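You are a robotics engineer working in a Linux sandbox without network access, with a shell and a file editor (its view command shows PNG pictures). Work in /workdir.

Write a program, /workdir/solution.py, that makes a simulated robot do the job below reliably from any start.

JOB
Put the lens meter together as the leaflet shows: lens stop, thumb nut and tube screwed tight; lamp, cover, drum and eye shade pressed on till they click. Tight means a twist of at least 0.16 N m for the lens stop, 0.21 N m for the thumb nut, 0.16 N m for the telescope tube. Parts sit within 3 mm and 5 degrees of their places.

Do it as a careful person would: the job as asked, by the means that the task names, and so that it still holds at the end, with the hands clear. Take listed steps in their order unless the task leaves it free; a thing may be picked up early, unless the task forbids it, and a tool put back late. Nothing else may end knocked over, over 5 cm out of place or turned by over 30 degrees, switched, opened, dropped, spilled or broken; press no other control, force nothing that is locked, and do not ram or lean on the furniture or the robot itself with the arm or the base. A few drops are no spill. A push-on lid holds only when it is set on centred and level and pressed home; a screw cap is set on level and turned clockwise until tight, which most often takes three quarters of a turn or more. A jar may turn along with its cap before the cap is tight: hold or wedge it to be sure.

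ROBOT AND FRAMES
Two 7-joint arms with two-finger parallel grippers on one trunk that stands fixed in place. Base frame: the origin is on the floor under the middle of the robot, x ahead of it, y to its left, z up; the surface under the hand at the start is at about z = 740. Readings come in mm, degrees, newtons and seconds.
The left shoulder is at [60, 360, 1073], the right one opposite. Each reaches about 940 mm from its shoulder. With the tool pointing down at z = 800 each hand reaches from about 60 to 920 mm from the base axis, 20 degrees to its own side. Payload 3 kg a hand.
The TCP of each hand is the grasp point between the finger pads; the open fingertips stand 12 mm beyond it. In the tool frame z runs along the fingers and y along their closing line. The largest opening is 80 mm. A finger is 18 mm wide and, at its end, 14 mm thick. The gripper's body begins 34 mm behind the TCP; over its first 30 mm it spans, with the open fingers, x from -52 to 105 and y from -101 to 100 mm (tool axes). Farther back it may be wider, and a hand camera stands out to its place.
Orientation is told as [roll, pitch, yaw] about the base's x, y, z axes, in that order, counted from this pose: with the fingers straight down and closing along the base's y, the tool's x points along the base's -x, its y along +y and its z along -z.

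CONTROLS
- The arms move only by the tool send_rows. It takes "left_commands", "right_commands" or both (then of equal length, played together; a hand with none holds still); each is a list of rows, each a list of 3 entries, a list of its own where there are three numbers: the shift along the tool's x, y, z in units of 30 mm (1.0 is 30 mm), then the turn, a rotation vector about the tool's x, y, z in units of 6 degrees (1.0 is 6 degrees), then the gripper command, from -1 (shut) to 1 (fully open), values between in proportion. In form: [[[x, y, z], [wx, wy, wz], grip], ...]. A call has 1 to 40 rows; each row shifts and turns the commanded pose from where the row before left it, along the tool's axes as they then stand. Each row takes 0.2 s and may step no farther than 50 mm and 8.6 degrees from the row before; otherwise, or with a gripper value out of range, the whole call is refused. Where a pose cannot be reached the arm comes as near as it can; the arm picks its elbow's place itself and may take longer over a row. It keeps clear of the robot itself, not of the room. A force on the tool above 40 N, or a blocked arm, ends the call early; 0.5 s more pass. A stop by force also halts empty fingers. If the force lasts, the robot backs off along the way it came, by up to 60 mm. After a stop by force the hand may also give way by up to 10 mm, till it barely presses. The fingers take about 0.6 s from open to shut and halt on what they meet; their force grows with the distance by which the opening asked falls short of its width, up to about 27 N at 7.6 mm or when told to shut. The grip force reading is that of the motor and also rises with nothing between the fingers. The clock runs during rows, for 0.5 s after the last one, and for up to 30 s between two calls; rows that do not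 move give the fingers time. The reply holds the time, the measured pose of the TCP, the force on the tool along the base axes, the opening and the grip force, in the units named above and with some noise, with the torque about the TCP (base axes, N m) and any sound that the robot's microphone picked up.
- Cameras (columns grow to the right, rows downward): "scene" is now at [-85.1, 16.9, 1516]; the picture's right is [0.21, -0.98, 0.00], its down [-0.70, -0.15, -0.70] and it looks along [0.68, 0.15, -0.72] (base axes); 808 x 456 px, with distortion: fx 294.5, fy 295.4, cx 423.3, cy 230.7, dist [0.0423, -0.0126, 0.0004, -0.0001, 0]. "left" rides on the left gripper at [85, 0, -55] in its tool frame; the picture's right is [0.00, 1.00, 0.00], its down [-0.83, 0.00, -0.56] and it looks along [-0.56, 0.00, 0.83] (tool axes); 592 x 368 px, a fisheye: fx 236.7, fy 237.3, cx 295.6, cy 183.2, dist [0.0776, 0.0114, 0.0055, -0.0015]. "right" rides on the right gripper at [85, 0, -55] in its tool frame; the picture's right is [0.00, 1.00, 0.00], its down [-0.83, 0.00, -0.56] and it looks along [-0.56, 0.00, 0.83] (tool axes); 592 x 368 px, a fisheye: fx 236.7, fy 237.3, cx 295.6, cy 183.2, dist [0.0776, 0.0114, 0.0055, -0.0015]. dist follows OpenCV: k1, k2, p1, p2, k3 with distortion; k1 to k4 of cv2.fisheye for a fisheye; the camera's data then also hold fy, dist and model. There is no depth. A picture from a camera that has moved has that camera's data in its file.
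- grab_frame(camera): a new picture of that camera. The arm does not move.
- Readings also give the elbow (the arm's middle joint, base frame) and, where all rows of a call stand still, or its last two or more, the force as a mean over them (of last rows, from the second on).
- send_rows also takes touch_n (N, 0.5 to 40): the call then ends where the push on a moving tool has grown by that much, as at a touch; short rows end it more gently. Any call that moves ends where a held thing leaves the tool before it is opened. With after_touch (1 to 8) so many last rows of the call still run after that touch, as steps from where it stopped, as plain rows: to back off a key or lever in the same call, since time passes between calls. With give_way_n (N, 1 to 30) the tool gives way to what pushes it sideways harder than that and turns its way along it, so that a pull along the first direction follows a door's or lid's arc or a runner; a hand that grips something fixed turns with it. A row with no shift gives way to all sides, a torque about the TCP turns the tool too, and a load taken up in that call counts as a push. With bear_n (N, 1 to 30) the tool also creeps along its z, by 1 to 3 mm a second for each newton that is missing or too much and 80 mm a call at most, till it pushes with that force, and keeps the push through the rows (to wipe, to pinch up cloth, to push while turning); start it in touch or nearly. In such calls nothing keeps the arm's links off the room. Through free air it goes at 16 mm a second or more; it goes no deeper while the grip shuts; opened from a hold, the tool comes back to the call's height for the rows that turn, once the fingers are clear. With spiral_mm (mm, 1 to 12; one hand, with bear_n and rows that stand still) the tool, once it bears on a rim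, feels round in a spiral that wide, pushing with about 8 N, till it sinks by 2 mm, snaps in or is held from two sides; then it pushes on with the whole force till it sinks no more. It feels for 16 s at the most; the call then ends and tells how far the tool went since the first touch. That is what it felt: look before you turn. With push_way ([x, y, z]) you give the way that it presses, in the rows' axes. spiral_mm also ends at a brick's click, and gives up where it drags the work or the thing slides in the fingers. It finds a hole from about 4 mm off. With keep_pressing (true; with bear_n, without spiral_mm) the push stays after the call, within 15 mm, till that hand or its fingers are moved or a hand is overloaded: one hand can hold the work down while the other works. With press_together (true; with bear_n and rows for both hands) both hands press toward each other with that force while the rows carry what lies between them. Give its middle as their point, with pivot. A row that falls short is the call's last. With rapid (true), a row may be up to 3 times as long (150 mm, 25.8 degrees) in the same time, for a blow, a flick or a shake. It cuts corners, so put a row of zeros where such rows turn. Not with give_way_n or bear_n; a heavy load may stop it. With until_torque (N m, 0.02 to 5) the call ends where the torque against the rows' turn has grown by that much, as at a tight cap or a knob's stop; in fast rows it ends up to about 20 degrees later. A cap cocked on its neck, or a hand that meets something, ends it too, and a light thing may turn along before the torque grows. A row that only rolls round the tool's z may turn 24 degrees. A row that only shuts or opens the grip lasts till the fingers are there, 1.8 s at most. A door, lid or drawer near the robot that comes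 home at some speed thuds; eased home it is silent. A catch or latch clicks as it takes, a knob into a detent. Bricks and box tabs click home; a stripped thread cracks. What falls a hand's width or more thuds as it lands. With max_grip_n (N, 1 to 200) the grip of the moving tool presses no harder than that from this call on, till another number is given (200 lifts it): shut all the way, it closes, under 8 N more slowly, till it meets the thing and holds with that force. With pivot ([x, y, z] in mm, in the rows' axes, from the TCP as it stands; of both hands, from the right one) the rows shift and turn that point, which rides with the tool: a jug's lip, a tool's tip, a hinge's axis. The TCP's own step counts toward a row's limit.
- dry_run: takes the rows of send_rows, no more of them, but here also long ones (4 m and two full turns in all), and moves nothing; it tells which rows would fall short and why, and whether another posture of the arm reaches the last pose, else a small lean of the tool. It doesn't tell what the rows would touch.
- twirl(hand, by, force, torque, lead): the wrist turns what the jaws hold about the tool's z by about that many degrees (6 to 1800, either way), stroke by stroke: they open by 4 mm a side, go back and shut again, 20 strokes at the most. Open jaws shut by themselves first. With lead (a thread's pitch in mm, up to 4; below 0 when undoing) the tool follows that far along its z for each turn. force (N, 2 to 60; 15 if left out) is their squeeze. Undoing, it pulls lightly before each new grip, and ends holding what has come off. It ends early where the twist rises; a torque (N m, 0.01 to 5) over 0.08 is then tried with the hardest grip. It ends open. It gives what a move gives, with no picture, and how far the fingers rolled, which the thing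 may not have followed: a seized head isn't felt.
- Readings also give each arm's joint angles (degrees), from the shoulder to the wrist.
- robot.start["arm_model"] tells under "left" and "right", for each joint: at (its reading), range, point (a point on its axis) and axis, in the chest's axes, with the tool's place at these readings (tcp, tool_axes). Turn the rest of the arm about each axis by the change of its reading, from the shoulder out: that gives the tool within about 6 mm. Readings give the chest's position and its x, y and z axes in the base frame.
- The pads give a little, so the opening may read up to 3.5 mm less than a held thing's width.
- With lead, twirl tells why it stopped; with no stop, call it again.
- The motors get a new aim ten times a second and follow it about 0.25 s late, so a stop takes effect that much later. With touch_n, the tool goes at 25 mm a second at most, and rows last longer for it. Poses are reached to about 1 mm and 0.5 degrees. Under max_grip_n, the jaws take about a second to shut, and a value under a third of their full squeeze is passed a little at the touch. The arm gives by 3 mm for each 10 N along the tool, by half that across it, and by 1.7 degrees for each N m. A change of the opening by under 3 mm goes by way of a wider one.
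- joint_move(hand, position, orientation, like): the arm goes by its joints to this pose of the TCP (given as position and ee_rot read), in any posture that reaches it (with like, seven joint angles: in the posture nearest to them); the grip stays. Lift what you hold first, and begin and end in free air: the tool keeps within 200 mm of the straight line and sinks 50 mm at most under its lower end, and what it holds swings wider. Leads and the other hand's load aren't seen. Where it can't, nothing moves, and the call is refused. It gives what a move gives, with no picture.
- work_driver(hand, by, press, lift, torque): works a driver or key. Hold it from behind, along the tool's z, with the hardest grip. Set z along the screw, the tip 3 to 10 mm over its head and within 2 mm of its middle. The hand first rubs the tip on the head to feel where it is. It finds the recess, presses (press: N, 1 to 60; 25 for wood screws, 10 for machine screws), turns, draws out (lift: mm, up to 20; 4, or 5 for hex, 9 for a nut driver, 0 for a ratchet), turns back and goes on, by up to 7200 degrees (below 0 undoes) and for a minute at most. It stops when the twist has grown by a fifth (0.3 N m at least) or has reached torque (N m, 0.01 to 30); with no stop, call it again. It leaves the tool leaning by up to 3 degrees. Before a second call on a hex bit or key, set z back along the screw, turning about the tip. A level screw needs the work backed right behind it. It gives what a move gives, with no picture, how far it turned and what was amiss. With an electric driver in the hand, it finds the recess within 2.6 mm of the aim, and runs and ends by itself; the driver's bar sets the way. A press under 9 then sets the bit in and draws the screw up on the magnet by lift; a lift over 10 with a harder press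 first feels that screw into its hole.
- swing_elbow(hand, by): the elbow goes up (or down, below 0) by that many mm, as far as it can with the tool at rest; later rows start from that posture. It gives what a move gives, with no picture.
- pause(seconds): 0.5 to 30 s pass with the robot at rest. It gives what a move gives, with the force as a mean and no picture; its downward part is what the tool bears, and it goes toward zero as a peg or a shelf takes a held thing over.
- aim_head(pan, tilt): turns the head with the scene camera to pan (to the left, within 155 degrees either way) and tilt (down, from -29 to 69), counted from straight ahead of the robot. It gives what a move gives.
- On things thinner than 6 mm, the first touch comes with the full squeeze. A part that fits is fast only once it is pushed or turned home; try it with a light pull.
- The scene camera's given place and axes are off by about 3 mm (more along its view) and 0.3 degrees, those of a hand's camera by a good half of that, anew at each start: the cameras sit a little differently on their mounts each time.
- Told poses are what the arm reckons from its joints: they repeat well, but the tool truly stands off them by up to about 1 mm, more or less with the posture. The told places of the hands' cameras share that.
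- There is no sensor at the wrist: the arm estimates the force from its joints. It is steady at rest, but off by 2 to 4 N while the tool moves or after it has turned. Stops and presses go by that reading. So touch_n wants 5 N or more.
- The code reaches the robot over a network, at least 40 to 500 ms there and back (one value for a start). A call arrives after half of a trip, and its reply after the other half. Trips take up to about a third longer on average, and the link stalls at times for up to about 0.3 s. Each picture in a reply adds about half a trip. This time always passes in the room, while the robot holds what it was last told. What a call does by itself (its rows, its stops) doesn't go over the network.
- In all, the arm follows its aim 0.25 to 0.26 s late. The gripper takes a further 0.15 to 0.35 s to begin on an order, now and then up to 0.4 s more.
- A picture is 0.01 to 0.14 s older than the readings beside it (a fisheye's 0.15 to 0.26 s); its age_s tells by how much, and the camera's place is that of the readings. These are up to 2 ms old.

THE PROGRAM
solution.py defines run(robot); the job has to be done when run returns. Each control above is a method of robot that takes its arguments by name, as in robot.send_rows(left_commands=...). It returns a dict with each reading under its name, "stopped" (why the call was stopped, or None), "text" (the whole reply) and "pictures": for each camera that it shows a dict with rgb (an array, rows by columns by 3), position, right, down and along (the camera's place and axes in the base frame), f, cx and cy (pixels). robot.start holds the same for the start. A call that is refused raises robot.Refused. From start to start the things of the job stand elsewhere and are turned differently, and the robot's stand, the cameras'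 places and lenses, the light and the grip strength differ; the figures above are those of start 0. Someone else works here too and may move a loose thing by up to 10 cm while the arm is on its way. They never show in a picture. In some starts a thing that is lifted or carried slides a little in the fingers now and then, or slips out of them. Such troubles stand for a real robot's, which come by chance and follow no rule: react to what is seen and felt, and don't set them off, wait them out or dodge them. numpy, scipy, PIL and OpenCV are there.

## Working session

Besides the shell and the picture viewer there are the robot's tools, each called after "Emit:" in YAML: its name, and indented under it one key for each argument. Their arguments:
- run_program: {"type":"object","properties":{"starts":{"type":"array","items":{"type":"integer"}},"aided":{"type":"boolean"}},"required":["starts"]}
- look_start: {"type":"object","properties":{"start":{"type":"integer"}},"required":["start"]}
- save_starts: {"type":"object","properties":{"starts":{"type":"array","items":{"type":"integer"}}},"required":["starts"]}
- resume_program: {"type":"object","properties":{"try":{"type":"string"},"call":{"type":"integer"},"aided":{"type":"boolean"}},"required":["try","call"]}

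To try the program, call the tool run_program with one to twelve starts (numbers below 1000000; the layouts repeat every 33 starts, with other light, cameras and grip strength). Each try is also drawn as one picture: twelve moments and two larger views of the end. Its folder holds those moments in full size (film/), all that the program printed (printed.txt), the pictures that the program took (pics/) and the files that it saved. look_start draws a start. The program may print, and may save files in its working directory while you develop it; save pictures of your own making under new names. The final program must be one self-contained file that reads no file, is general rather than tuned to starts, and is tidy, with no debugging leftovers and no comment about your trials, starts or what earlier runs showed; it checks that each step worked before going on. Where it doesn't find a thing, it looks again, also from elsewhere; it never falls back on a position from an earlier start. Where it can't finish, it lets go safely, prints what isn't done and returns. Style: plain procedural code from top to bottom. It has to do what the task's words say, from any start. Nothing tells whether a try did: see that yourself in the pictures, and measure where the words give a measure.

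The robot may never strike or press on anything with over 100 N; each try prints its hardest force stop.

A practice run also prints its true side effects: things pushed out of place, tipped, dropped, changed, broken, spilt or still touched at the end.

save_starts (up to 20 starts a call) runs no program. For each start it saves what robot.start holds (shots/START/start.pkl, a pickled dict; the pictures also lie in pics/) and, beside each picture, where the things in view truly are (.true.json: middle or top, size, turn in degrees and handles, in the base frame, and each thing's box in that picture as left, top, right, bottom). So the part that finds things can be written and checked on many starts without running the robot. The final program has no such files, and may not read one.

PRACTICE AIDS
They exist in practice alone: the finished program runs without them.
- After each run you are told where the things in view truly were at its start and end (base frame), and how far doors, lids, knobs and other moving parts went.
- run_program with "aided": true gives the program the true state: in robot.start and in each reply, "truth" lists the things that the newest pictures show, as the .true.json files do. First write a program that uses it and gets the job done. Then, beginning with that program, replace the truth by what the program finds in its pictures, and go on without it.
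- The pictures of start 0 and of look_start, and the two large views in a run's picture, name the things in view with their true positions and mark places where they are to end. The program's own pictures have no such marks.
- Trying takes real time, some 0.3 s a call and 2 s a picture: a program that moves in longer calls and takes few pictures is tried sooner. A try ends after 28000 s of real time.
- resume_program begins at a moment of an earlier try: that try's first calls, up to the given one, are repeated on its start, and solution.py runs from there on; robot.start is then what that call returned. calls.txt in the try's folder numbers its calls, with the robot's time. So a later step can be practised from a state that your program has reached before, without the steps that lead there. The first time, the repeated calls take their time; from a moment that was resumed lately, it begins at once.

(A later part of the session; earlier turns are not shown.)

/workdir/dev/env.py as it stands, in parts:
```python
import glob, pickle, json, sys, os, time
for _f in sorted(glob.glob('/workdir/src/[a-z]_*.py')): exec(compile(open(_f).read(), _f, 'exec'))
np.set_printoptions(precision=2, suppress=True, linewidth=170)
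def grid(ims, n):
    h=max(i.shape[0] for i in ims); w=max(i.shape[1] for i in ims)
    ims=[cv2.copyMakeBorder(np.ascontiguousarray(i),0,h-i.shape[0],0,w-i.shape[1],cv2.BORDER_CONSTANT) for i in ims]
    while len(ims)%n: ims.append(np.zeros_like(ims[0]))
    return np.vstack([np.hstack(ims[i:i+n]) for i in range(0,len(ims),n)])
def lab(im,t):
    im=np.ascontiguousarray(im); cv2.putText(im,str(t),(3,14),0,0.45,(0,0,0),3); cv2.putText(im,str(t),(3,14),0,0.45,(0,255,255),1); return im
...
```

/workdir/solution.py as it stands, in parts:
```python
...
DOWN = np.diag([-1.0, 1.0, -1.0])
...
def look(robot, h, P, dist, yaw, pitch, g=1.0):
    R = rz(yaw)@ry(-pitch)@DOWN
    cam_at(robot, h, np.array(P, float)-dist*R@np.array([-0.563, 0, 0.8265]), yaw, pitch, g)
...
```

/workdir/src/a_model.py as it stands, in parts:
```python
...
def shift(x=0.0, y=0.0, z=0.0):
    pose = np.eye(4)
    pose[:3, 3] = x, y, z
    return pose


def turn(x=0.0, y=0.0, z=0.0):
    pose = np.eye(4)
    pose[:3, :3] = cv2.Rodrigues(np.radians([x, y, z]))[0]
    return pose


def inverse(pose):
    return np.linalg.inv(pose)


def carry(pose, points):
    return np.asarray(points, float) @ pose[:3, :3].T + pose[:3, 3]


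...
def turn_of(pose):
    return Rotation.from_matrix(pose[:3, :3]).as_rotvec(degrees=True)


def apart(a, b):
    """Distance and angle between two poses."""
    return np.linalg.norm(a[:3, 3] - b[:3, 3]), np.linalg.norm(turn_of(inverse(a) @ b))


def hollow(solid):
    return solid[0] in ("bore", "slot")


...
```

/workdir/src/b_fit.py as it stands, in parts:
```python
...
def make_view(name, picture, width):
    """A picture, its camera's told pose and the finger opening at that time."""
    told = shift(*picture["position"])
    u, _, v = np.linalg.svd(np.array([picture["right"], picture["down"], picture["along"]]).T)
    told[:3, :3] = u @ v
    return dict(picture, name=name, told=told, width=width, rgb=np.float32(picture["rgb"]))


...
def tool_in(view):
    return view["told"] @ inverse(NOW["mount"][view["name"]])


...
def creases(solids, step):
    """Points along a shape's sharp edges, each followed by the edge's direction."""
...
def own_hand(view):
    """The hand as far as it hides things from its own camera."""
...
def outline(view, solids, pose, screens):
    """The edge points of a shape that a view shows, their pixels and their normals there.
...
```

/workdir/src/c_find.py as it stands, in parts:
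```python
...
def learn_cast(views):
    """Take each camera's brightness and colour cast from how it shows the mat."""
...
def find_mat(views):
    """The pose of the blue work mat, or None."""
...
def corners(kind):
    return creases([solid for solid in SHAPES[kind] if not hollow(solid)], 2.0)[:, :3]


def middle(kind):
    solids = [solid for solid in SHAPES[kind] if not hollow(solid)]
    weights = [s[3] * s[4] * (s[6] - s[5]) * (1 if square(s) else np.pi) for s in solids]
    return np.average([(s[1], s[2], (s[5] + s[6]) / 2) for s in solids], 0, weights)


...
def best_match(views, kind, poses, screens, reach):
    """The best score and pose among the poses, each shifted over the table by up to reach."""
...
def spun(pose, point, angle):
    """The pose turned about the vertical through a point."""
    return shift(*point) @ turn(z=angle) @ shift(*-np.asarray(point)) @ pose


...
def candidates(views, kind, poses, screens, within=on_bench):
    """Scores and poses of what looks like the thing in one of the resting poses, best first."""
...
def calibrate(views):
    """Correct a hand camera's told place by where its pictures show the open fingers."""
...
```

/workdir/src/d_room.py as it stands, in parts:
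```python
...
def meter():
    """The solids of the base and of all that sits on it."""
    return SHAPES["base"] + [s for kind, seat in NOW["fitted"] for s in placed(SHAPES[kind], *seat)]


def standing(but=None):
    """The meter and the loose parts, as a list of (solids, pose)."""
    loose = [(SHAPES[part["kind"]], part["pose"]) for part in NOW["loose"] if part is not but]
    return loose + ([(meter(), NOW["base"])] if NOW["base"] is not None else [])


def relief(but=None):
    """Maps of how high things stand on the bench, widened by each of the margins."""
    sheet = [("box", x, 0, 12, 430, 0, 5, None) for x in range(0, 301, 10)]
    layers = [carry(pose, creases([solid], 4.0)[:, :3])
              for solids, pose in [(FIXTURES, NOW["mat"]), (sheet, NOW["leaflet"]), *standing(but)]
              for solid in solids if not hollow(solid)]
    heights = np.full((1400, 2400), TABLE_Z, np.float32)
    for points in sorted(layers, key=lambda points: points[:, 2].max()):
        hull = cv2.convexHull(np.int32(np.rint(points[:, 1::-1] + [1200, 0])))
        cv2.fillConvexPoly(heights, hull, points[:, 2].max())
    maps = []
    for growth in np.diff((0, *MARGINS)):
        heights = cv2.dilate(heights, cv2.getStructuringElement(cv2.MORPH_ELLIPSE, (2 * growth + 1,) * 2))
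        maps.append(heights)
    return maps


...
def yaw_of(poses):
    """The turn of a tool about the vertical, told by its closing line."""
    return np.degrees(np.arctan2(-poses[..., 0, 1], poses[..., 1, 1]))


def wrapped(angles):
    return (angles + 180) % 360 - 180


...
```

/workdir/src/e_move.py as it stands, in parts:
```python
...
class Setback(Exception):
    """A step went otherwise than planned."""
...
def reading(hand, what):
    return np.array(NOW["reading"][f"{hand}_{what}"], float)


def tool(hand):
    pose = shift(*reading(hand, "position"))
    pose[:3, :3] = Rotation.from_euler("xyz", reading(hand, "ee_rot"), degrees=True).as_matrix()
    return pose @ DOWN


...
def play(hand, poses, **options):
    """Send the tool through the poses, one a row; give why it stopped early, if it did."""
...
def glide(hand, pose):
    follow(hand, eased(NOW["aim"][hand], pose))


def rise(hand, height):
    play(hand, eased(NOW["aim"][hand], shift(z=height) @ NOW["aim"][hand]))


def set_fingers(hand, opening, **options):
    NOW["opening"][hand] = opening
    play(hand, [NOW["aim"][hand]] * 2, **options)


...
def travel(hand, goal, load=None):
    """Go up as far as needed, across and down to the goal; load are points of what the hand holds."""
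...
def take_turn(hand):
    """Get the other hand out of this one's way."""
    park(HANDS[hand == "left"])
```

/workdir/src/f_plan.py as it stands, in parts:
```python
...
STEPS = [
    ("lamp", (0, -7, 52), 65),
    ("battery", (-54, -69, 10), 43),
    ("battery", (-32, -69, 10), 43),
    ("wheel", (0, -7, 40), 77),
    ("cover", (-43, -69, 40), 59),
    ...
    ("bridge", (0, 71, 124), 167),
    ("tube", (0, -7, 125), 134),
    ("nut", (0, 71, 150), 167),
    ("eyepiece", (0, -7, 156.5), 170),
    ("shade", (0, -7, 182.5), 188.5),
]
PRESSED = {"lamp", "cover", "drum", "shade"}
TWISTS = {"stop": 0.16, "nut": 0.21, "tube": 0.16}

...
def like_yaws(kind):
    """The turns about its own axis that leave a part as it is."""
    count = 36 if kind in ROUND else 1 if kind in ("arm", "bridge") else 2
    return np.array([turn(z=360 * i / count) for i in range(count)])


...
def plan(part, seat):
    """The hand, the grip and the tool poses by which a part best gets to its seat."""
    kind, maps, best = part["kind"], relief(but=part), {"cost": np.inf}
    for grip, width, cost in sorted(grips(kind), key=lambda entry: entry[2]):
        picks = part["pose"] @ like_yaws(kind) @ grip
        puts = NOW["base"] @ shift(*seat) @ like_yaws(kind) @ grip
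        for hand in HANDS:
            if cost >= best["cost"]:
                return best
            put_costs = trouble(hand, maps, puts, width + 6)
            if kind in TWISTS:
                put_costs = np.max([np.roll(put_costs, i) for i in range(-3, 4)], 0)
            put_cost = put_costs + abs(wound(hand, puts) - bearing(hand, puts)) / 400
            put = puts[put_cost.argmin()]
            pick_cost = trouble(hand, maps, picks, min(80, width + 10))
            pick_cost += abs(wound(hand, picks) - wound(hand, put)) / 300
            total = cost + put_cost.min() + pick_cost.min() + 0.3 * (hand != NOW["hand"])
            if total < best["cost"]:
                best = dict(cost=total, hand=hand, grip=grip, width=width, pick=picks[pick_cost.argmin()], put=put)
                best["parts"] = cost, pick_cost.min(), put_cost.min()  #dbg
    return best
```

```bash
cd /workdir && python - <<'E'
p='src/d_room.py'; s=open(p).read()
s=s.replace('''def relief(but=None):''','''def slices(solid):
    """A solid that narrows toward its top, cut into layers."""
    form, x, y, a, b, bottom, top, paint = solid
    if form != "cone" or a <= b:
        return [solid]
    radii, levels = np.linspace(a, b, 6), np.linspace(bottom, top, 6)
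    return [(form, x, y, *radii[i:i + 2], *levels[i:i + 2], paint) for i in range(5)]


def relief(but=None):''').replace('''creases([solid], 4.0)''','''creases([layer], 2.0)''').replace('''for solid in solids if not hollow(solid)]
    heights''','''for solid in solids if not hollow(solid) for layer in slices(solid)]
    heights''')
open(p,'w').write(s)
p='src/f_plan.py'; s=open(p).read()
s=s.replace('''    ("tube", (0, -7, 125), 134),
    ("nut", (0, 71, 150), 167),
''','''    ("nut", (0, 71, 150), 167),
    ("tube", (0, -7, 125), 134),
''').replace('''TWISTS =''','''LET_SINK = {"wheel": 8}
TWISTS =''').replace('''puts = NOW["base"] @ shift(*seat) @''','''puts = NOW["base"] @ shift(*seat) @ shift(z=LET_SINK.get(kind, 0)) @''')
open(p,'w').write(s)
E
cat > src/g_survey.py <<'E'
# ---------------------------------------------------------------- looking over the bench


def wake(robot):
    start = robot.start
    chest = shift(*start["chest position"])
    chest[:3, :3] = np.array(start["chest axes"]).T
    NOW.update({"robot": robot, "reading": start, "chest": chest, "creases": {}, "cast": {}, "hand": None,
                "base": None, "loose": [], "fitted": [], "opening": {hand: 80 for hand in HANDS},
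                "camera fix": {name: np.eye(4) for name in ("scene", *HANDS)}})
    views = {name: make_view(name, picture, 80) for name, picture in start["pictures"].items()}
    NOW["aim"] = {hand: tool(hand) for hand in HANDS}
    NOW["mount"] = {hand: inverse(tool(hand)) @ views[hand]["told"] for hand in HANDS}
    NOW["arms"] = {hand: dict(start["arm_model"][hand], tool=inverse(chest) @ tool(hand)) for hand in HANDS}
    return list(views.values())


def overview(spots):
    """Pictures from high over spots of the mat, taken from left to right."""
    views = []
    for i, spot in enumerate(spots):
        pose = shift(*carry(NOW["mat"], (*spot, 250))) @ DOWN
        hand = "left" if i == 0 or (pose[1, 3] > 0 and i < len(spots) - 1) else "right"
        take_turn(hand)
        travel(hand, pose)
        views.append(look(hand))
    return views


def overlap(kind, pose, other):
    """Whether a thing at the pose would stand in another's place."""
    hulls = [cv2.convexHull(np.float32(carry(at, corners(what))[:, :2]))
             for what, at in ((kind, pose), (other["kind"], other["pose"]))]
    return cv2.intersectConvexConvex(*hulls)[0] > 0.3 * min(cv2.contourArea(hull) for hull in hulls)


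def survey(views):
    NOW["mat"] = find_mat(views)
    NOW["leaflet"] = NOW["mat"] @ shift(150, -170) @ turn(y=-64)
    views = overview([(-85, 270), (40, 200), (-85, 0), (40, -200), (-85, -290)])
    learn_cast(views)
    for hand in HANDS:
        calibrate([view for view in views if view["name"] == hand])
    NOW["mat"] = fit(SHAPES["mat"], NOW["mat"], views, [20, 20, 0, 0, 0, 3], (8, 5, 3, 2))[0]
    NOW["base"] = candidates(views, "base", [shift(z=TABLE_Z)], [])[0][1]
    screens = standing()
    tries = [NOW["mat"] @ shift(170 + x, -170 + y) @ turn(z=yaw) @ turn(y=-61)
             for x in (-16, 16) for y in (-16, 16) for yaw in (-2, 0, 2)]
    sheet = best_match(views, "leaflet", tries, screens, 15)[1]
    NOW["leaflet"] = fit(SHAPES["leaflet"], sheet, views, [10, 10, 0, 0, 3, 3], (4, 3, 2), screens=screens)[0]
    wanted = [kind for kind, _, _ in STEPS]
    found = [(score, kind, pose) for kind in set(wanted)
             for score, pose in candidates(views, kind, [shift(z=TABLE_Z)], screens)]
    for score, kind, pose in sorted(found, key=lambda entry: -entry[0]):
        if score > 0.4 and kind in wanted and not any(overlap(kind, pose, other) for other in NOW["loose"]):
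            wanted.remove(kind)
            NOW["loose"].append({"kind": kind, "pose": pose})
            note("found", kind, round(score, 2), pose[:2, 3])  #dbg
    note("missing", wanted)  #dbg
E
cat > src/h_job.py <<'E'
# ---------------------------------------------------------------- picking up


def pick(part, route):
    """Take hold of a part; give its pose in the tool frame."""
    hand, kind, width = route["hand"], part["kind"], route["width"]
    grip, screens = inverse(part["pose"]) @ route["pick"], standing(but=part)
    free_yaw = 0 if kind in ROUND else 5
    take_turn(hand)
    NOW["opening"][hand] = 80
    travel(hand, shift(z=100) @ route["pick"])
    views = [look(hand)]
    centre = carry(part["pose"], middle(kind))
    tries = [spun(part["pose"], centre, yaw) for yaw in ([0] if kind in ROUND else (-4, -2, 0, 2, 4))]
    score, pose = best_match(views, kind, tries, screens, 6)
    pose, share = fit(SHAPES[kind], pose, views, [3, 3, 0, 0, 0, free_yaw], (3, 2, 1.5), screens=screens)
    note("  above", round(score, 2), round(share, 2), (pose - part["pose"])[:3, 3])  #dbg
    show(views[-1], kind + " above", [(SHAPES[kind], pose)])  #dbg
    if score < 0.45:
        found = candidates(views, kind, [shift(z=TABLE_Z)], screens)
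        note("  moved?", [(round(s, 2), p[:2, 3]) for s, p in found])  #dbg
        part["pose"] = found[0][1]
        raise Setback(f"the {kind} is not where it was")
    NOW["opening"][hand] = min(80, width + 10)
    top = carry(pose, corners(kind))[:, 2].max()
    glide(hand, shift(z=top + 20 - (pose @ grip)[2, 3]) @ pose @ grip)
    for last in (False, True):
        views.append(look(hand))
        new, share = fit(SHAPES[kind], pose, views, [3, 3, 0.3, 0, 0, free_yaw], (4, 3, 2, 1.5), screens=screens)
        note("  near", round(share, 2), (inverse(tool(hand)) @ (new - pose))[:3, 3], "z", new[2, 3].round(2))  #dbg
        pose = new
        if not last or apart(tool(hand), pose @ grip)[0] > 1:
            glide(hand, pose @ grip)
    show(views[-1], kind + " at", [(SHAPES[kind], pose)])  #dbg
    set_fingers(hand, 0)
    held = inverse(tool(hand)) @ pose
    note("  width", reading(hand, "gripper_width"), "off", (held @ grip)[:3, 3], turn_of(held @ grip))  #dbg
    off = held @ grip
    held = shift(off[0, 3], 0, off[2, 3]) @ turn(y=turn_of(off)[1]) @ inverse(grip)
    NOW["loose"] = [other for other in NOW["loose"] if other is not part]
    return in_hand(look(hand), kind, held)


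def in_hand(view, kind, held):
    at = tool_in(view)
    pose, share = fit(SHAPES[kind], at @ held, [view], [0.3, 0.1, 0.05, 0.02, 0.1, 0.1], (3, 2, 1.5), frame=at)
    change = inverse(at) @ pose @ inverse(held)  #dbg
    note("  in hand", round(share, 2), change[:3, 3], turn_of(change))  #dbg
    return inverse(at) @ pose


# ---------------------------------------------------------------- putting in place


def sight_base(view, screens, frame, reaches):
    level = shift(*NOW["base"][:3, 3]) @ turn(z=yaw_of(NOW["base"]))
    pose, share = fit(meter(), level, [view], [3, 3, 1, 0.1, 0.1, 2], reaches, frame=frame, screens=screens)
    change = inverse(frame) @ pose @ inverse(level) @ frame  #dbg
    note("  base", round(share, 2), change[:3, 3], turn_of(change))  #dbg
    NOW["base"] = frame @ shift(*carry(inverse(frame) @ pose @ inverse(level), frame[:3, 3])) \
        @ turn(z=wrapped(yaw_of(pose) - yaw_of(level))) @ inverse(frame) @ level
    return share


def put(kind, seat, entry, route, held):
    hand = route["hand"]
    seated = shift(*seat) @ turn(z=yaw_of(inverse(NOW["base"]) @ route["put"] @ inverse(route["grip"])))
    if kind in ROUND:
        held = held @ turn(z=-yaw_of(route["grip"] @ held))
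    else:
        held = held @ min(like_yaws(kind), key=lambda spin: apart(held @ spin, inverse(route["grip"]))[1])

    def goal(height):
        return shift(z=height) @ NOW["base"] @ seated @ inverse(held)

    clear = entry - seat[2]
    travel(hand, goal(clear + 25), carry(held, corners(kind)))
    for last in (False, True):
        view = look(hand)
        held = in_hand(view, kind, held)
        sight_base(view, [(SHAPES[kind], tool_in(view) @ held)], NOW["base"] @ shift(*seat[:2], entry), (4, 3, 2, 1.5))
        if not last:
            glide(hand, goal(clear + 4))
    show(view, kind + " hover", [(meter(), NOW["base"]), (SHAPES[kind], tool_in(view) @ held)])  #dbg
    for height in (clear + 2.5, clear + 1):
        note("  miss", (tool(hand) - goal(height + 1.5))[:3, 3], turn_of(tool(hand) @ inverse(goal(0))))  #dbg
        glide(hand, goal(height) @ inverse(tool(hand)) @ NOW["aim"][hand])
    note("  miss", (tool(hand) - goal(height))[:3, 3], turn_of(tool(hand) @ inverse(goal(0))))  #dbg
    sink = LET_SINK.get(kind, -3)
    start = NOW["aim"][hand]
    depth = clear + 1 - sink
    count = int(depth / 2) + 1
    stopped = play(hand, list(way(start, shift(z=-depth) @ start, np.arange(1, count + 1) / count)), touch_n=7)
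    note("  down", stopped, (tool(hand) - goal(0))[:3, 3])  #dbg
    down = (tool(hand)[:3, :3].T @ [0, 0, -1]).tolist()
    if kind not in LET_SINK and (tool(hand) - goal(0))[2, 3] > (5 if kind in TWISTS else 3):
        play(hand, [NOW["aim"][hand]] * 5, bear_n=10, spiral_mm=3, push_way=down)
        note("  spiral", NOW["reading"]["stopped"], (tool(hand) - goal(0))[:3, 3])  #dbg
    if kind in PRESSED:
        play(hand, [NOW["aim"][hand]] * 10, bear_n=25, push_way=down)
        note("  press", NOW["reading"]["stopped"], (tool(hand) - goal(0))[:3, 3])  #dbg
    view = look(hand)  #dbg
    show(view, kind + " in", [(SHAPES[kind], NOW["base"] @ seated)])  #dbg
    if kind not in TWISTS:
        set_fingers(hand, route["width"] + 6)
        rise(hand, 40)
        NOW["fitted"].append((kind, seat))
        view = look(hand)
        pose, share = fit(SHAPES[kind], NOW["base"] @ seated, [view], [0, 0, 5, 0, 0, 0], (6, 4, 3, 2), screens=[(SHAPES["base"], NOW["base"])])
        note("  seated", round(share, 2), (inverse(NOW["base"]) @ pose)[:3, 3])  #dbg
        show(view, kind + " done", [(SHAPES[kind], pose)])  #dbg


def run(robot):
    if not resumed(robot):  #dbg
        survey(wake(robot))
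    for kind, seat, entry in STEPS[len(NOW["fitted"]):7]:
        checkpoint(kind)  #dbg
        for _ in range(3):
            part = [part for part in NOW["loose"] if part["kind"] == kind][0]
            route = plan(part, seat)
            NOW["hand"] = route["hand"]
            note_route(kind, route)  #dbg
            try:
                held = pick(part, route)
                break
            except Setback as setback:
                print(setback)
        put(kind, seat, entry, route, held)
    checkpoint("end")  #dbg
E
cat > dev/debug.py <<'E'


# ================= dev only =================
import pickle as _pk, sys as _sys, time as _time, traceback as _tb, os as _os, glob as _glob
np.set_printoptions(precision=2, suppress=True, linewidth=200)
DEV = {"n": 0, "views": [], "k": 0}
def note(*a):
    print(*a, file=DEV["log"], flush=True); print(*a, file=DEV["full"], flush=True)
_STD = ('stopped','text','clock','pictures','truth','chest position','chest axes','head pan, tilt')
def note_reply(control, arguments, r):
    h = "left" if "left_commands" in arguments else "right" if "right_commands" in arguments else arguments.get("hand", NOW.get("hand") or "left")
    a = {k: (len(v) if k.endswith("commands") else np.round(v, 2).tolist() if not isinstance(v, str) else v) for k, v in arguments.items()}
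    extra = {k: v for k, v in r.items() if k not in _STD and not k.startswith(("left_", "right_"))}
    print(f"      #{DEV['n']} {r['clock']} {control[:6]} {a} p{r[h+'_position']} r{r[h+'_ee_rot']} F{r[h+'_wrist_force']} T{r[h+'_wrist_torque']} w{r[h+'_gripper_width']} g{r[h+'_grip_force']} q{np.round(r[h+'_joint angles']).astype(int).tolist()}", r["stopped"] or "", extra or "", file=DEV["full"], flush=True)
    if extra or r["stopped"]: print(f"    #{DEV['n']}", r["stopped"] or "", extra or "", file=DEV["log"], flush=True)
def note_view(view):
    view["n"] = DEV["n"]
    DEV["views"].append(dict({k: v for k, v in view.items() if k != "rgb"}, rgb=np.uint8(view["rgb"])))
def show(view, tag, items):
    uv = np.vstack([outline(view, s, T, [own_hand(view)] + [o for o in items if o[1] is not T])[1] for s, T in items] + [np.zeros((0, 2))])
    last = outline(view, *items[-1], [])[1]
    DEV.setdefault("shows", []).append((view["n"], tag, uv, last, items))
def note_route(kind, p):
    if p["cost"] < np.inf:
        note(f"{kind} #{DEV['n']} t={NOW['reading']['clock']} {p['hand']} pitch {np.degrees(np.arcsin(-p['grip'][2,0])):.0f} yaw {yaw_of(p['pick']):.0f}->{yaw_of(p['put']):.0f} costs", np.array(p["parts"]))
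    else: note(kind, "NO ROUTE")
def checkpoint(tag, **more):
    _pk.dump(({k: v for k, v in NOW.items() if k not in ("robot", "creases")}, more), open(f"ck_{DEV['n']}.pkl", "wb"))
    print("checkpoint", tag, DEV["n"], file=DEV["full"], flush=True)
def resumed(robot):
    if robot.start["clock"] < 0.5: return False
    state, DEV["more"] = _pk.loads(RESUME)
    NOW.update(state, robot=robot, creases={}); DEV["n"] = RESUME_N
    return True
class _Count:
    def __init__(self, robot): self._r = robot
    def __getattr__(self, k):
        v = getattr(self._r, k)
        if k in ("start", "Refused"): return v
        def f(**kw):
            DEV["n"] += 1
            return v(**kw)
        return f
_run = run
def run(robot):
    DEV["log"] = open("log.txt", "w"); DEV["full"] = open("full.txt", "w"); t = _time.time()
    try: _run(_Count(robot))
    except Exception: note(_tb.format_exc()); print("CRASH")
    note("END real", round(_time.time() - t), "cpu", round(_time.process_time()), "clock", NOW["reading"]["clock"], "calls", DEV["n"], "pics", len(DEV["views"]))
    _pk.dump((DEV["views"], DEV.get("shows", []), {k: v for k, v in NOW.items() if k not in ("robot", "creases")}), open("views.pkl", "wb"))
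E
cat > dev/build.py <<'E'
"""build.py [final] | [resume RUN N] [+extra.py]"""
import glob, sys, re
a=[x for x in sys.argv[1:] if not x.startswith('+')]; extra=[x[1:] for x in sys.argv[1:] if x.startswith('+')]
src='\n\n'.join(open(f).read() for f in sorted(glob.glob('/workdir/src/[a-z]_*.py')))
if a[:1]==['final']:
    out=[];ded=None
    for l in src.split('\n'):
        ind=len(l)-len(l.lstrip())
        if ded is not None and l.strip() and ind<=ded: ded=None
        if l.endswith('#dbg'):
            if l.strip().startswith('if not resumed'): ded=ind
            continue
        out.append(l[4:] if ded is not None else l)
    src='\n'.join(out)
else:
    for e in extra: src+='\n\n'+open('/workdir/dev/'+e).read()
    src+=open('/workdir/dev/debug.py').read()
    if a[:1]==['resume']:
        src+=f"\nRESUME_N={a[2]}\nRESUME="+repr(open(glob.glob(f'/workdir/runs/{a[1]}*/ck_{a[2]}.pkl')[0],'rb').read())+'\n'
compile(src,'solution.py','exec'); open('/workdir/solution.py','w').write(src); print(len(src.split('\n')),'lines')
E
cat > dev/v.py <<'E'
"""v.py RUN pattern [size cols] -> tmp/a.png of recorded overlays;  pattern '#12,13' = raw views"""
import sys,glob,pickle,re,cv2,numpy as np
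from env import grid,lab
V,S,_=pickle.load(open(glob.glob(f'/workdir/runs/{sys.argv[1]}/views.pkl')[0],'rb')); V={v['n']:v for v in V}
size=int(sys.argv[3]) if len(sys.argv)>3 else 240; cols=int(sys.argv[4]) if len(sys.argv)>4 else 6
ims=[]
if sys.argv[2][0]=='#':
    for n in map(int,sys.argv[2][1:].split(',')):
        n=min(V,key=lambda k:abs(k-n)); ims.append(lab(cv2.resize(V[n]['rgb'][::-1,::-1,::-1],None,fx=size/592,fy=size/592,interpolation=cv2.INTER_CUBIC),n))
for n,tag,uv,last,items in S:
    if not re.search(sys.argv[2],f'{n} {tag}'): continue
    rgb=V[n]['rgb']
    c,r=((last.min(0)+last.max(0))/2,np.ptp(last,axis=0).max()/2+25) if len(last) else (np.array([296,184]),184)
    z=size/2/r; M=np.array([[-z,0,size/2+z*c[0]],[0,-z,size/2+z*c[1]]])
    im=cv2.warpAffine(rgb[...,::-1],M,(size,size),flags=cv2.INTER_CUBIC)
    for u in uv@M[:,:2].T+M[:,2]: cv2.circle(im,tuple((u*16).astype(int)),7,(255,0,255),-1,cv2.LINE_AA,4)
    ims.append(lab(im,f'{n} {tag}'))
cv2.imwrite('/workdir/tmp/a.png',grid(ims,min(cols,len(ims))))
E
python dev/build.py
```

```text
1288 lines
```

Emit:
run_program:
  starts: [7]
  aided: true

```text
start 7: the program ran to its end; ended at 284 s after 173 calls; force stops 0; side effects: lm stop is still touched; picture: runs/009_start7/film.png
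truly, at the start (base frame, mm): meter base middle [603.0, 62.0, 823.0], turned -91.0 degrees; battery middle [759.0, 166.0, 764.0], turned -75.0 degrees; battery middle [612.0, 212.0, 764.0], turned -171.0 degrees; axis wheel middle [563.0, 328.0, 746.0], turned -103.0 degrees; marker pad middle [655.0, -66.0, 747.0], turned -64.0 degrees; lens table middle [759.0, 292.0, 749.0], turned 6.0 degrees; marker arm middle [476.0, -298.0, 750.0], turned 76.0 degrees; marker pin middle [681.0, 241.0, 753.0], turned 13.0 degrees; marker pin middle [589.0, 253.0, 753.0], turned 47.0 degrees; marker pin middle [653.0, 346.0, 753.0], turned -140.0 degrees; telescope bridge middle [536.0, -159.0, 753.0], turned -70.0 degrees; eyepiece middle [431.0, -177.0, 756.0], turned -91.0 degrees; battery cover middle [763.0, 349.0, 751.0], turned 24.0 degrees; target lamp middle [456.0, 54.0, 752.0], turned 149.0 degrees; lens stop middle [700.0, 200.0, 762.0], turned 18.0 degrees; power drum middle [533.0, 181.0, 750.0], turned -119.0 degrees
truly, at the end (base frame, mm): meter base middle [603.0, 62.0, 823.0], turned -91.0 degrees; axis wheel middle [596.0, 63.0, 786.0], turned -114.0 degrees; marker pad middle [655.0, -66.0, 747.0], turned -64.0 degrees; lens table middle [759.0, 292.0, 749.0], turned 6.0 degrees; marker arm middle [476.0, -298.0, 750.0], turned 76.0 degrees; marker pin middle [681.0, 241.0, 753.0], turned 13.0 degrees; marker pin middle [589.0, 253.0, 753.0], turned 47.0 degrees; marker pin middle [653.0, 346.0, 753.0], turned -140.0 degrees; telescope bridge middle [536.0, -159.0, 753.0], turned -70.0 degrees; eyepiece middle [431.0, -177.0, 756.0], turned -91.0 degrees; battery cover middle [534.0, 106.0, 791.0], turned -91.0 degrees; lens stop middle [596.0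, 63.0, 821.0], turned 69.0 degrees; power drum middle [593.0, 117.0, 790.0], turned -130.0 degrees; thumb nut middle [565.0, -308.0, 747.0], turned 88.0 degrees; telescope tube middle [456.0, -30.0, 762.0], turned 45.0 degrees; eye shade middle [618.0, -290.0, 747.0], turned -77.0 degrees
```

```bash
cd /workdir && grep -v "^dry\|^found" runs/009_start7/log.txt | cut -c1-260; cd dev; python v.py 009_start7 . 220 5
```

```text
    #2  {"right joints allow a turn about the tool's z of": [200.0, -240.0]}
    #4  {"left joints allow a turn about the tool's z of": [220.0, -120.0]}
    #7  {"left joints allow a turn about the tool's z of": [220.0, -110.0]}
    #10  {"left joints allow a turn about the tool's z of": [240.0, -80.0]}
    #13  {"left joints allow a turn about the tool's z of": [240.0, -200.0]}
    #15  {"right joints allow a turn about the tool's z of": [100.0, -260.0]}
    #18  {"right joints allow a turn about the tool's z of": [110.0, -230.0]}
missing []
lamp #19 t=27.3 left pitch 8 yaw -20->-1 costs [0.5  0.08 0.28]
    #21  {"right joints allow a turn about the tool's z of": [200.0, -240.0]}
    #23  {"left joints allow a turn about the tool's z of": [270.0, -100.0]}
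  above 0.6 0.82 [ 1.01 -1.23 -0.  ]
    #25  {"left joints allow a turn about the tool's z of": [280.0, -150.0]}
  near 0.81 [-0.06 -0.21 -0.12] z 740.12
    #27  {"left joints allow a turn about the tool's z of": [280.0, -150.0]}
  near 0.79 [ 0.07  0.11 -0.33] z 740.44
    #29  {"left joints allow a turn about the tool's z of": [280.0, -150.0]}
  width 14.8 off [-0.14  0.44 -0.46] [ 0.2 -0.1 -0. ]
  in hand 0.81 [ 0.38 -0.01  0.01] [ 0.    0.01 -0.  ]
    #32  {"left joints allow a turn about the tool's z of": [280.0, -130.0]}
  in hand 0.8 [ 0.13 -0.01  0.01] [ 0.    0.01 -0.  ]
  base 0.85 [ 0.1   0.03 -0.08] [0.09 0.13 0.46]
    #34  {"left joints allow a turn about the tool's z of": [280.0, -130.0]}
  in hand 0.7 [ 0.12 -0.02  0.  ] [ 0.    0.01 -0.  ]
  base 0.8 [ 0.17 -0.08  0.27] [ 0.04  0.16 -0.01]
  miss [-0.05  0.15  0.24] [0.1  0.13 0.06]
    #36  {"left joints allow a turn about the tool's z of": [280.0, -130.0]}
  miss [-0.75 -0.75 -0.66] [-0.01 -0.37  0.05]
    #37  {"left joints allow a turn about the tool's z of": [280.0, -130.0]}
  miss [1.05 0.25 0.84] [0.1  0.13 0.06]
    #38 stopped in row 9 (left hand): the force on the tool changed by as much as was asked; the commanded pose now lies on the row's line, as far along as the tool got {"left joints allow a turn about the tool's z of": [280.0, -130.0], 'heard': 'snap', 'stopp
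  down stopped in row 9 (left hand): the force on the tool changed by as much as was asked; the commanded pose now lies on the row's line, as far along as the tool got [ 0.85 -0.05  0.14]
    #39  {"left joints allow a turn about the tool's z of": [280.0, -130.0]}
  press None [ 0.95 -0.05 -0.36]
    #41  {"left joints allow a turn about the tool's z of": [280.0, -130.0], 'heard': 'pop'}
    #42  {"left joints allow a turn about the tool's z of": [280.0, -130.0]}
  seated 0.51 [ 0.  -7.  50.9]
battery #43 t=78.6 left pitch -0 yaw -30->-31 costs [0.   0.   0.01]
    #45  {"left joints allow a turn about the tool's z of": [230.0, -140.0]}
  above 0.68 0.83 [ 0.82 -0.83 -0.  ]
    #47  {"left joints allow a turn about the tool's z of": [230.0, -170.0]}
  near 0.74 [-0.33 -0.18 -0.04] z 740.04
    #49  {"left joints allow a turn about the tool's z of": [230.0, -170.0]}
  near 0.76 [-0.15 -0.08 -0.16] z 740.2
    #51  {"left joints allow a turn about the tool's z of": [230.0, -170.0]}
    #52  {"left joints allow a turn about the tool's z of": [230.0, -170.0]}
  width 12.8 off [ 1.1  -0.12 -0.5 ] [-0.3 -0.  -0.3]
  in hand 0.51 [0.2  0.04 0.01] [-0.  0.  0.]
    #55  {"left joints allow a turn about the tool's z of": [240.0, -160.0]}
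  in hand 0.76 [0.21 0.05 0.01] [-0.    0.01  0.  ]
  base 0.88 [ 0.68  0.54 -1.02] [ 0.12  0.01 -0.06]
    #57  {"left joints allow a turn about the tool's z of": [240.0, -160.0]}
  in hand 0.68 [ 0.09 -0.02  0.  ] [-0.    0.01 -0.  ]
  base 0.86 [0.12 0.25 0.4 ] [ 0.15  0.01 -0.01]
  miss [-0.01 -0.12 -0.61] [-0.26 -0.05 -0.19]
    #59  {"left joints allow a turn about the tool's z of": [240.0, -160.0]}
  miss [-0.01 -0.32 -0.11] [-0.26 -0.05 -0.19]
    #60  {"left joints allow a turn about the tool's z of": [240.0, -160.0]}
  miss [-0.01 -0.02 -0.01] [ 0.27 -0.14  0.31]
    #61  {"left joints allow a turn about the tool's z of": [250.0, -160.0]}
  down None [ 0.19  0.68 -0.71]
    #63  {"left joints allow a turn about the tool's z of": [250.0, -160.0]}
    #64  {"left joints allow a turn about the tool's z of": [240.0, -160.0]}
  seated 0.66 [-54.   -69.     8.01]
battery #65 t=105.5 left pitch -0 yaw -110->-111 costs [0.   0.   0.95]
    #67  {"left joints allow a turn about the tool's z of": [140.0, -220.0]}
  above 0.65 0.79 [-0.85 -2.93 -0.  ]
    #69  {"left joints allow a turn about the tool's z of": [140.0, -230.0]}
  near 0.79 [-0.17  0.09  0.04] z 739.96
    #71  {"left joints allow a turn about the tool's z of": [140.0, -230.0]}
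  near 0.82 [-0.14  0.08 -0.15] z 740.12
    #73  {"left joints allow a turn about the tool's z of": [140.0, -230.0]}
  width 13.0 off [-0.13  0.18 -0.22] [-0.1 -0.  -0.3]
  in hand 0.59 [ 0.15 -0.21  0.  ] [ 0.01  0.   -0.  ]
    #76  {"left joints allow a turn about the tool's z of": [160.0, -240.0]}
  in hand 0.7 [ 0.23 -0.15  0.01] [ 0.    0.01 -0.  ]
  base 0.76 [ 1.88 -0.34  0.12] [0.07 0.02 0.07]
    #78  {"left joints allow a turn about the tool's z of": [170.0, -240.0]}
  in hand 0.66 [ 0.1  -0.02  0.  ] [ 0. -0. -0.]
  base 0.75 [ 0.22  0.02 -0.28] [ 0.03 -0.05 -0.01]
  miss [-0.8   0.95  0.68] [ 0.19 -0.06 -0.35]
    #80  {"left joints allow a turn about the tool's z of": [170.0, -240.0]}
  miss [ 0.1  -0.05  0.18] [-0.31  0.02  0.25]
    #81  {"left joints allow a turn about the tool's z of": [170.0, -240.0]}
  miss [-0.   -0.15  0.08] [ 0.19 -0.06 -0.25]
    #82 stopped in row 19 (left hand): the force on the tool changed by as much as was asked; the commanded pose now lies on the row's line, as far along as the tool got {"left joints allow a turn about the tool's z of": [170.0, -240.0], 'stopped in row 19 (le
  down stopped in row 19 (left hand): the force on the tool changed by as much as was asked; the commanded pose now lies on the row's line, as far along as the tool got [-1.1  -0.05 -0.62]
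    #84  {"left joints allow a turn about the tool's z of": [170.0, -240.0]}
    #85  {"left joints allow a turn about the tool's z of": [170.0, -240.0]}
  seated 0.71 [-32.   -69.     8.98]
wheel #86 t=135.2 left pitch 16 yaw -10->-21 costs [1.81 0.64 1.18]
    #88  {"left joints allow a turn about the tool's z of": [250.0, -180.0]}
  above 0.87 0.87 [-0.03  0.   -0.  ]
    #90  {"left joints allow a turn about the tool's z of": [260.0, -190.0]}
  near 0.73 [-0.14 -0.37  0.14] z 739.9
    #92  {"left joints allow a turn about the tool's z of": [270.0, -190.0]}
  near 0.66 [-0.19 -0.1  -0.09] z 740.04
    #94  {"left joints allow a turn about the tool's z of": [270.0, -190.0]}
  width 55.1 off [-0.34 -0.47 -0.17] [ 0.15 -0.1   0.19]
  in hand 0.88 [ 0.06 -0.16  0.04] [ 0.    0.17 -0.  ]
    #97  {"left joints allow a turn about the tool's z of": [260.0, -150.0]}
  in hand 0.8 [ 0.   -0.07  0.03] [-0.    0.08  0.  ]
  base 0.52 [-1.71  0.01  0.04] [0.08 0.11 0.01]
    #99  {"left joints allow a turn about the tool's z of": [260.0, -150.0]}
  in hand 0.75 [ 0.05 -0.04  0.02] [-0.    0.03  0.01]
  base 0.75 [-0.9  -0.29  0.91] [0.17 0.18 0.04]
  miss [ 1.34 -1.05 -1.15] [-0.13 -0.08  0.06]
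    #101  {"left joints allow a turn about the tool's z of": [260.0, -150.0]}
  miss [ 0.44  0.45 -0.85] [-0.09  0.02  0.06]
    #102  {"left joints allow a turn about the tool's z of": [260.0, -150.0]}
  miss [-0.26 -0.35  0.55] [0.19 0.23 0.02]
    #103  {"left joints allow a turn about the tool's z of": [260.0, -150.0]}
  down None [ 0.34 -0.25  8.85]
    #105  {"left joints allow a turn about the tool's z of": [260.0, -150.0]}
    #106  {"left joints allow a turn about the tool's z of": [260.0, -150.0]}
  seated 0.84 [-0.   -7.   39.42]
cover #107 t=165.8 left pitch -32 yaw -66->179 costs [3.54 0.72 3.12]
    #109  {"left joints allow a turn about the tool's z of": [170.0, -190.0]}
  above 0.86 0.89 [ 0.61 -1.43 -0.  ]
    #111  {"left joints allow a turn about the tool's z of": [170.0, -180.0]}
  near 0.88 [-1.11  0.06  0.59] z 738.91
    #113  {"left joints allow a turn about the tool's z of": [170.0, -180.0]}
  near 0.9 [-0.54 -0.1   0.52] z 738.19
    #115  {"left joints allow a turn about the tool's z of": [170.0, -180.0]}
    #116  {"left joints allow a turn about the tool's z of": [170.0, -180.0]}
  width 52.5 off [ 0.58 -0.74  0.45] [-0.12 -0.3   0.19]
  in hand 0.3 [0.91 0.   0.03] [-0.    0.01  0.  ]
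    #119  {"left joints allow a turn about the tool's z of": [140.0, -180.0]}
  in hand 0.7 [ 1.44 -0.08  0.07] [0.   0.05 0.01]
  base 0.57 [ 1.51 -1.29 -0.72] [-0.17 -0.16  0.01]
    #121  {"left joints allow a turn about the tool's z of": [230.0, -180.0]}
  in hand 0.89 [ 0.23 -0.07  0.04] [ 0.   -0.02  0.01]
  base 0.76 [ 1.2  -0.39 -0.04] [-0.05 -0.01 -0.12]
  miss [ 0.33  1.11 -0.06] [-0.07 -0.04  0.14]
    #123  {"left joints allow a turn about the tool's z of": [230.0, -180.0]}
  miss [ 0.13  0.31 -0.66] [-0.07 -0.04  0.14]
    #124  {"left joints allow a turn about the tool's z of": [230.0, -180.0]}
  miss [0.13 0.41 0.94] [-0.07 -0.04  0.14]
    #125 stopped in row 12 (left hand): the force on the tool changed by as much as was asked; the commanded pose now lies on the row's line, as far along as the tool got {"left joints allow a turn about the tool's z of": [230.0, -210.0], 'stopped in row 12 (l
  down stopped in row 12 (left hand): the force on the tool changed by as much as was asked; the commanded pose now lies on the row's line, as far along as the tool got [0.43 0.81 3.64]
    #126 stopped in row 5 (left hand): it sank and bears again, or is held from two sides; the commanded pose is now the measured one {"left joints allow a turn about the tool's z of": [230.0, -210.0], 'the left tool went since the first touch': [0.4, 2.7, -3.
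  spiral stopped in row 5 (left hand): it sank and bears again, or is held from two sides; the commanded pose is now the measured one [ 0.83  3.11 -0.36]
    #127  {"left joints allow a turn about the tool's z of": [230.0, -210.0]}
  press None [ 0.83  3.11 -0.36]
    #129  {"left joints allow a turn about the tool's z of": [230.0, -210.0], 'heard': 'pop'}
    #130  {"left joints allow a turn about the tool's z of": [150.0, -180.0]}
  seated 0.73 [-43.   -69.    39.81]
drum #131 t=208.7 left pitch 16 yaw -50->-61 costs [1.21 1.11 1.42]
    #133  {"left joints allow a turn about the tool's z of": [220.0, -190.0]}
  above 0.87 0.95 [ 0.74 -1.18 -0.  ]
    #135  {"left joints allow a turn about the tool's z of": [230.0, -210.0]}
  near 0.79 [-0.4  -0.11  0.02] z 740.09
    #137  {"left joints allow a turn about the tool's z of": [230.0, -210.0]}
  near 0.72 [-0.16  0.02  0.01] z 740.13
    #139  {"left joints allow a turn about the tool's z of": [230.0, -210.0]}
  width 32.5 off [ 0.23 -0.63 -0.42] [0.06 0.1  0.19]
  in hand 0.83 [ 0.48 -0.03  0.02] [ 0.    0.05 -0.  ]
    #142  {"left joints allow a turn about the tool's z of": [210.0, -200.0]}
  in hand 0.9 [ 0.13 -0.03 -0.  ] [ 0.    0.05 -0.  ]
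  base 0.69 [-0.74  2.11 -0.34] [ 0.16 -0.03  0.05]
    #144  {"left joints allow a turn about the tool's z of": [210.0, -200.0]}
  in hand 0.88 [ 0.03 -0.01 -0.01] [-0.    0.04  0.  ]
  base 0.73 [ 0.37 -0.    0.18] [ 0.15 -0.09  0.19]
  miss [ 0.85  0.3  -0.81] [ 0.03  0.02 -0.12]
    #146  {"left joints allow a turn about the tool's z of": [210.0, -200.0]}
  miss [-0.25  0.7   0.99] [ 0.03  0.02 -0.12]
    #147  {"left joints allow a turn about the tool's z of": [210.0, -200.0]}
  miss [-0.25  0.2   0.39] [ 0.12  0.07 -0.12]
    #148 stopped in row 8 (left hand): the force on the tool changed by as much as was asked; the commanded pose now lies on the row's line, as far along as the tool got {"left joints allow a turn about the tool's z of": [210.0, -200.0], 'heard': 'snap', 'stop
  down stopped in row 8 (left hand): the force on the tool changed by as much as was asked; the commanded pose now lies on the row's line, as far along as the tool got [-0.35  1.8   0.59]
    #149  {"left joints allow a turn about the tool's z of": [210.0, -200.0]}
  press None [-0.35  1.7   0.49]
    #151  {"left joints allow a turn about the tool's z of": [210.0, -200.0]}
    #152  {"left joints allow a turn about the tool's z of": [210.0, -200.0]}
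  seated 0.69 [-54.   -11.    40.43]
stop #153 t=240.7 left pitch 8 yaw -60->-1 costs [0.5  0.22 0.85]
    #155  {"left joints allow a turn about the tool's z of": [190.0, -200.0]}
  above 0.65 0.76 [ 1.41 -1.27 -0.  ]
    #157  {"left joints allow a turn about the tool's z of": [190.0, -200.0]}
  near 0.8 [-0.5  -0.25  0.3 ] z 739.77
    #159  {"left joints allow a turn about the tool's z of": [190.0, -200.0]}
  near 0.77 [-0.18 -0.07  0.15] z 739.65
    #161  {"left joints allow a turn about the tool's z of": [190.0, -200.0]}
    #162  {"left joints allow a turn about the tool's z of": [190.0, -200.0]}
  width 31.3 off [-0.16  0.77 -0.77] [-0.21  0.2  -0.1 ]
  in hand 0.68 [0.6  0.02 0.  ] [-0.    0.01  0.  ]
    #165  {"left joints allow a turn about the tool's z of": [280.0, -120.0]}
  in hand 0.66 [ 0.21  0.03 -0.02] [-0.    0.03  0.  ]
  base 0.42 [-1.96 -0.65  1.02] [-0.03 -0.11  0.09]
    #167  {"left joints allow a turn about the tool's z of": [280.0, -130.0]}
  in hand 0.58 [ 0.07  0.02 -0.01] [-0.    0.03  0.  ]
  base 0.78 [-0.73 -0.34 -0.21] [ 0.08  0.13 -0.26]
  miss [-0.26 -0.97 -0.32] [-0.19  0.07  0.11]
    #169  {"left joints allow a turn about the tool's z of": [280.0, -130.0]}
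  miss [0.24 0.13 0.18] [-0.19  0.07  0.11]
    #170  {"left joints allow a turn about the tool's z of": [280.0, -130.0]}
  miss [ 0.14 -0.17  0.38] [ 0.3  -0.04  0.08]
    #171 stopped in row 15 (left hand): the force on the tool changed by as much as was asked; the commanded pose now lies on the row's line, as far along as the tool got {"left joints allow a turn about the tool's z of": [280.0, -130.0], 'stopped in row 15 (l
  down stopped in row 15 (left hand): the force on the tool changed by as much as was asked; the commanded pose now lies on the row's line, as far along as the tool got [0.84 0.13 5.18]
    #172  {"left joints allow a turn about the tool's z of": [280.0, -130.0], 'the left tool went since the first touch': [0.0, 0.0, -0.1]}
  spiral None [0.84 0.13 5.08]
END real 434 cpu 26 clock 283.5 calls 173 pics 60
```

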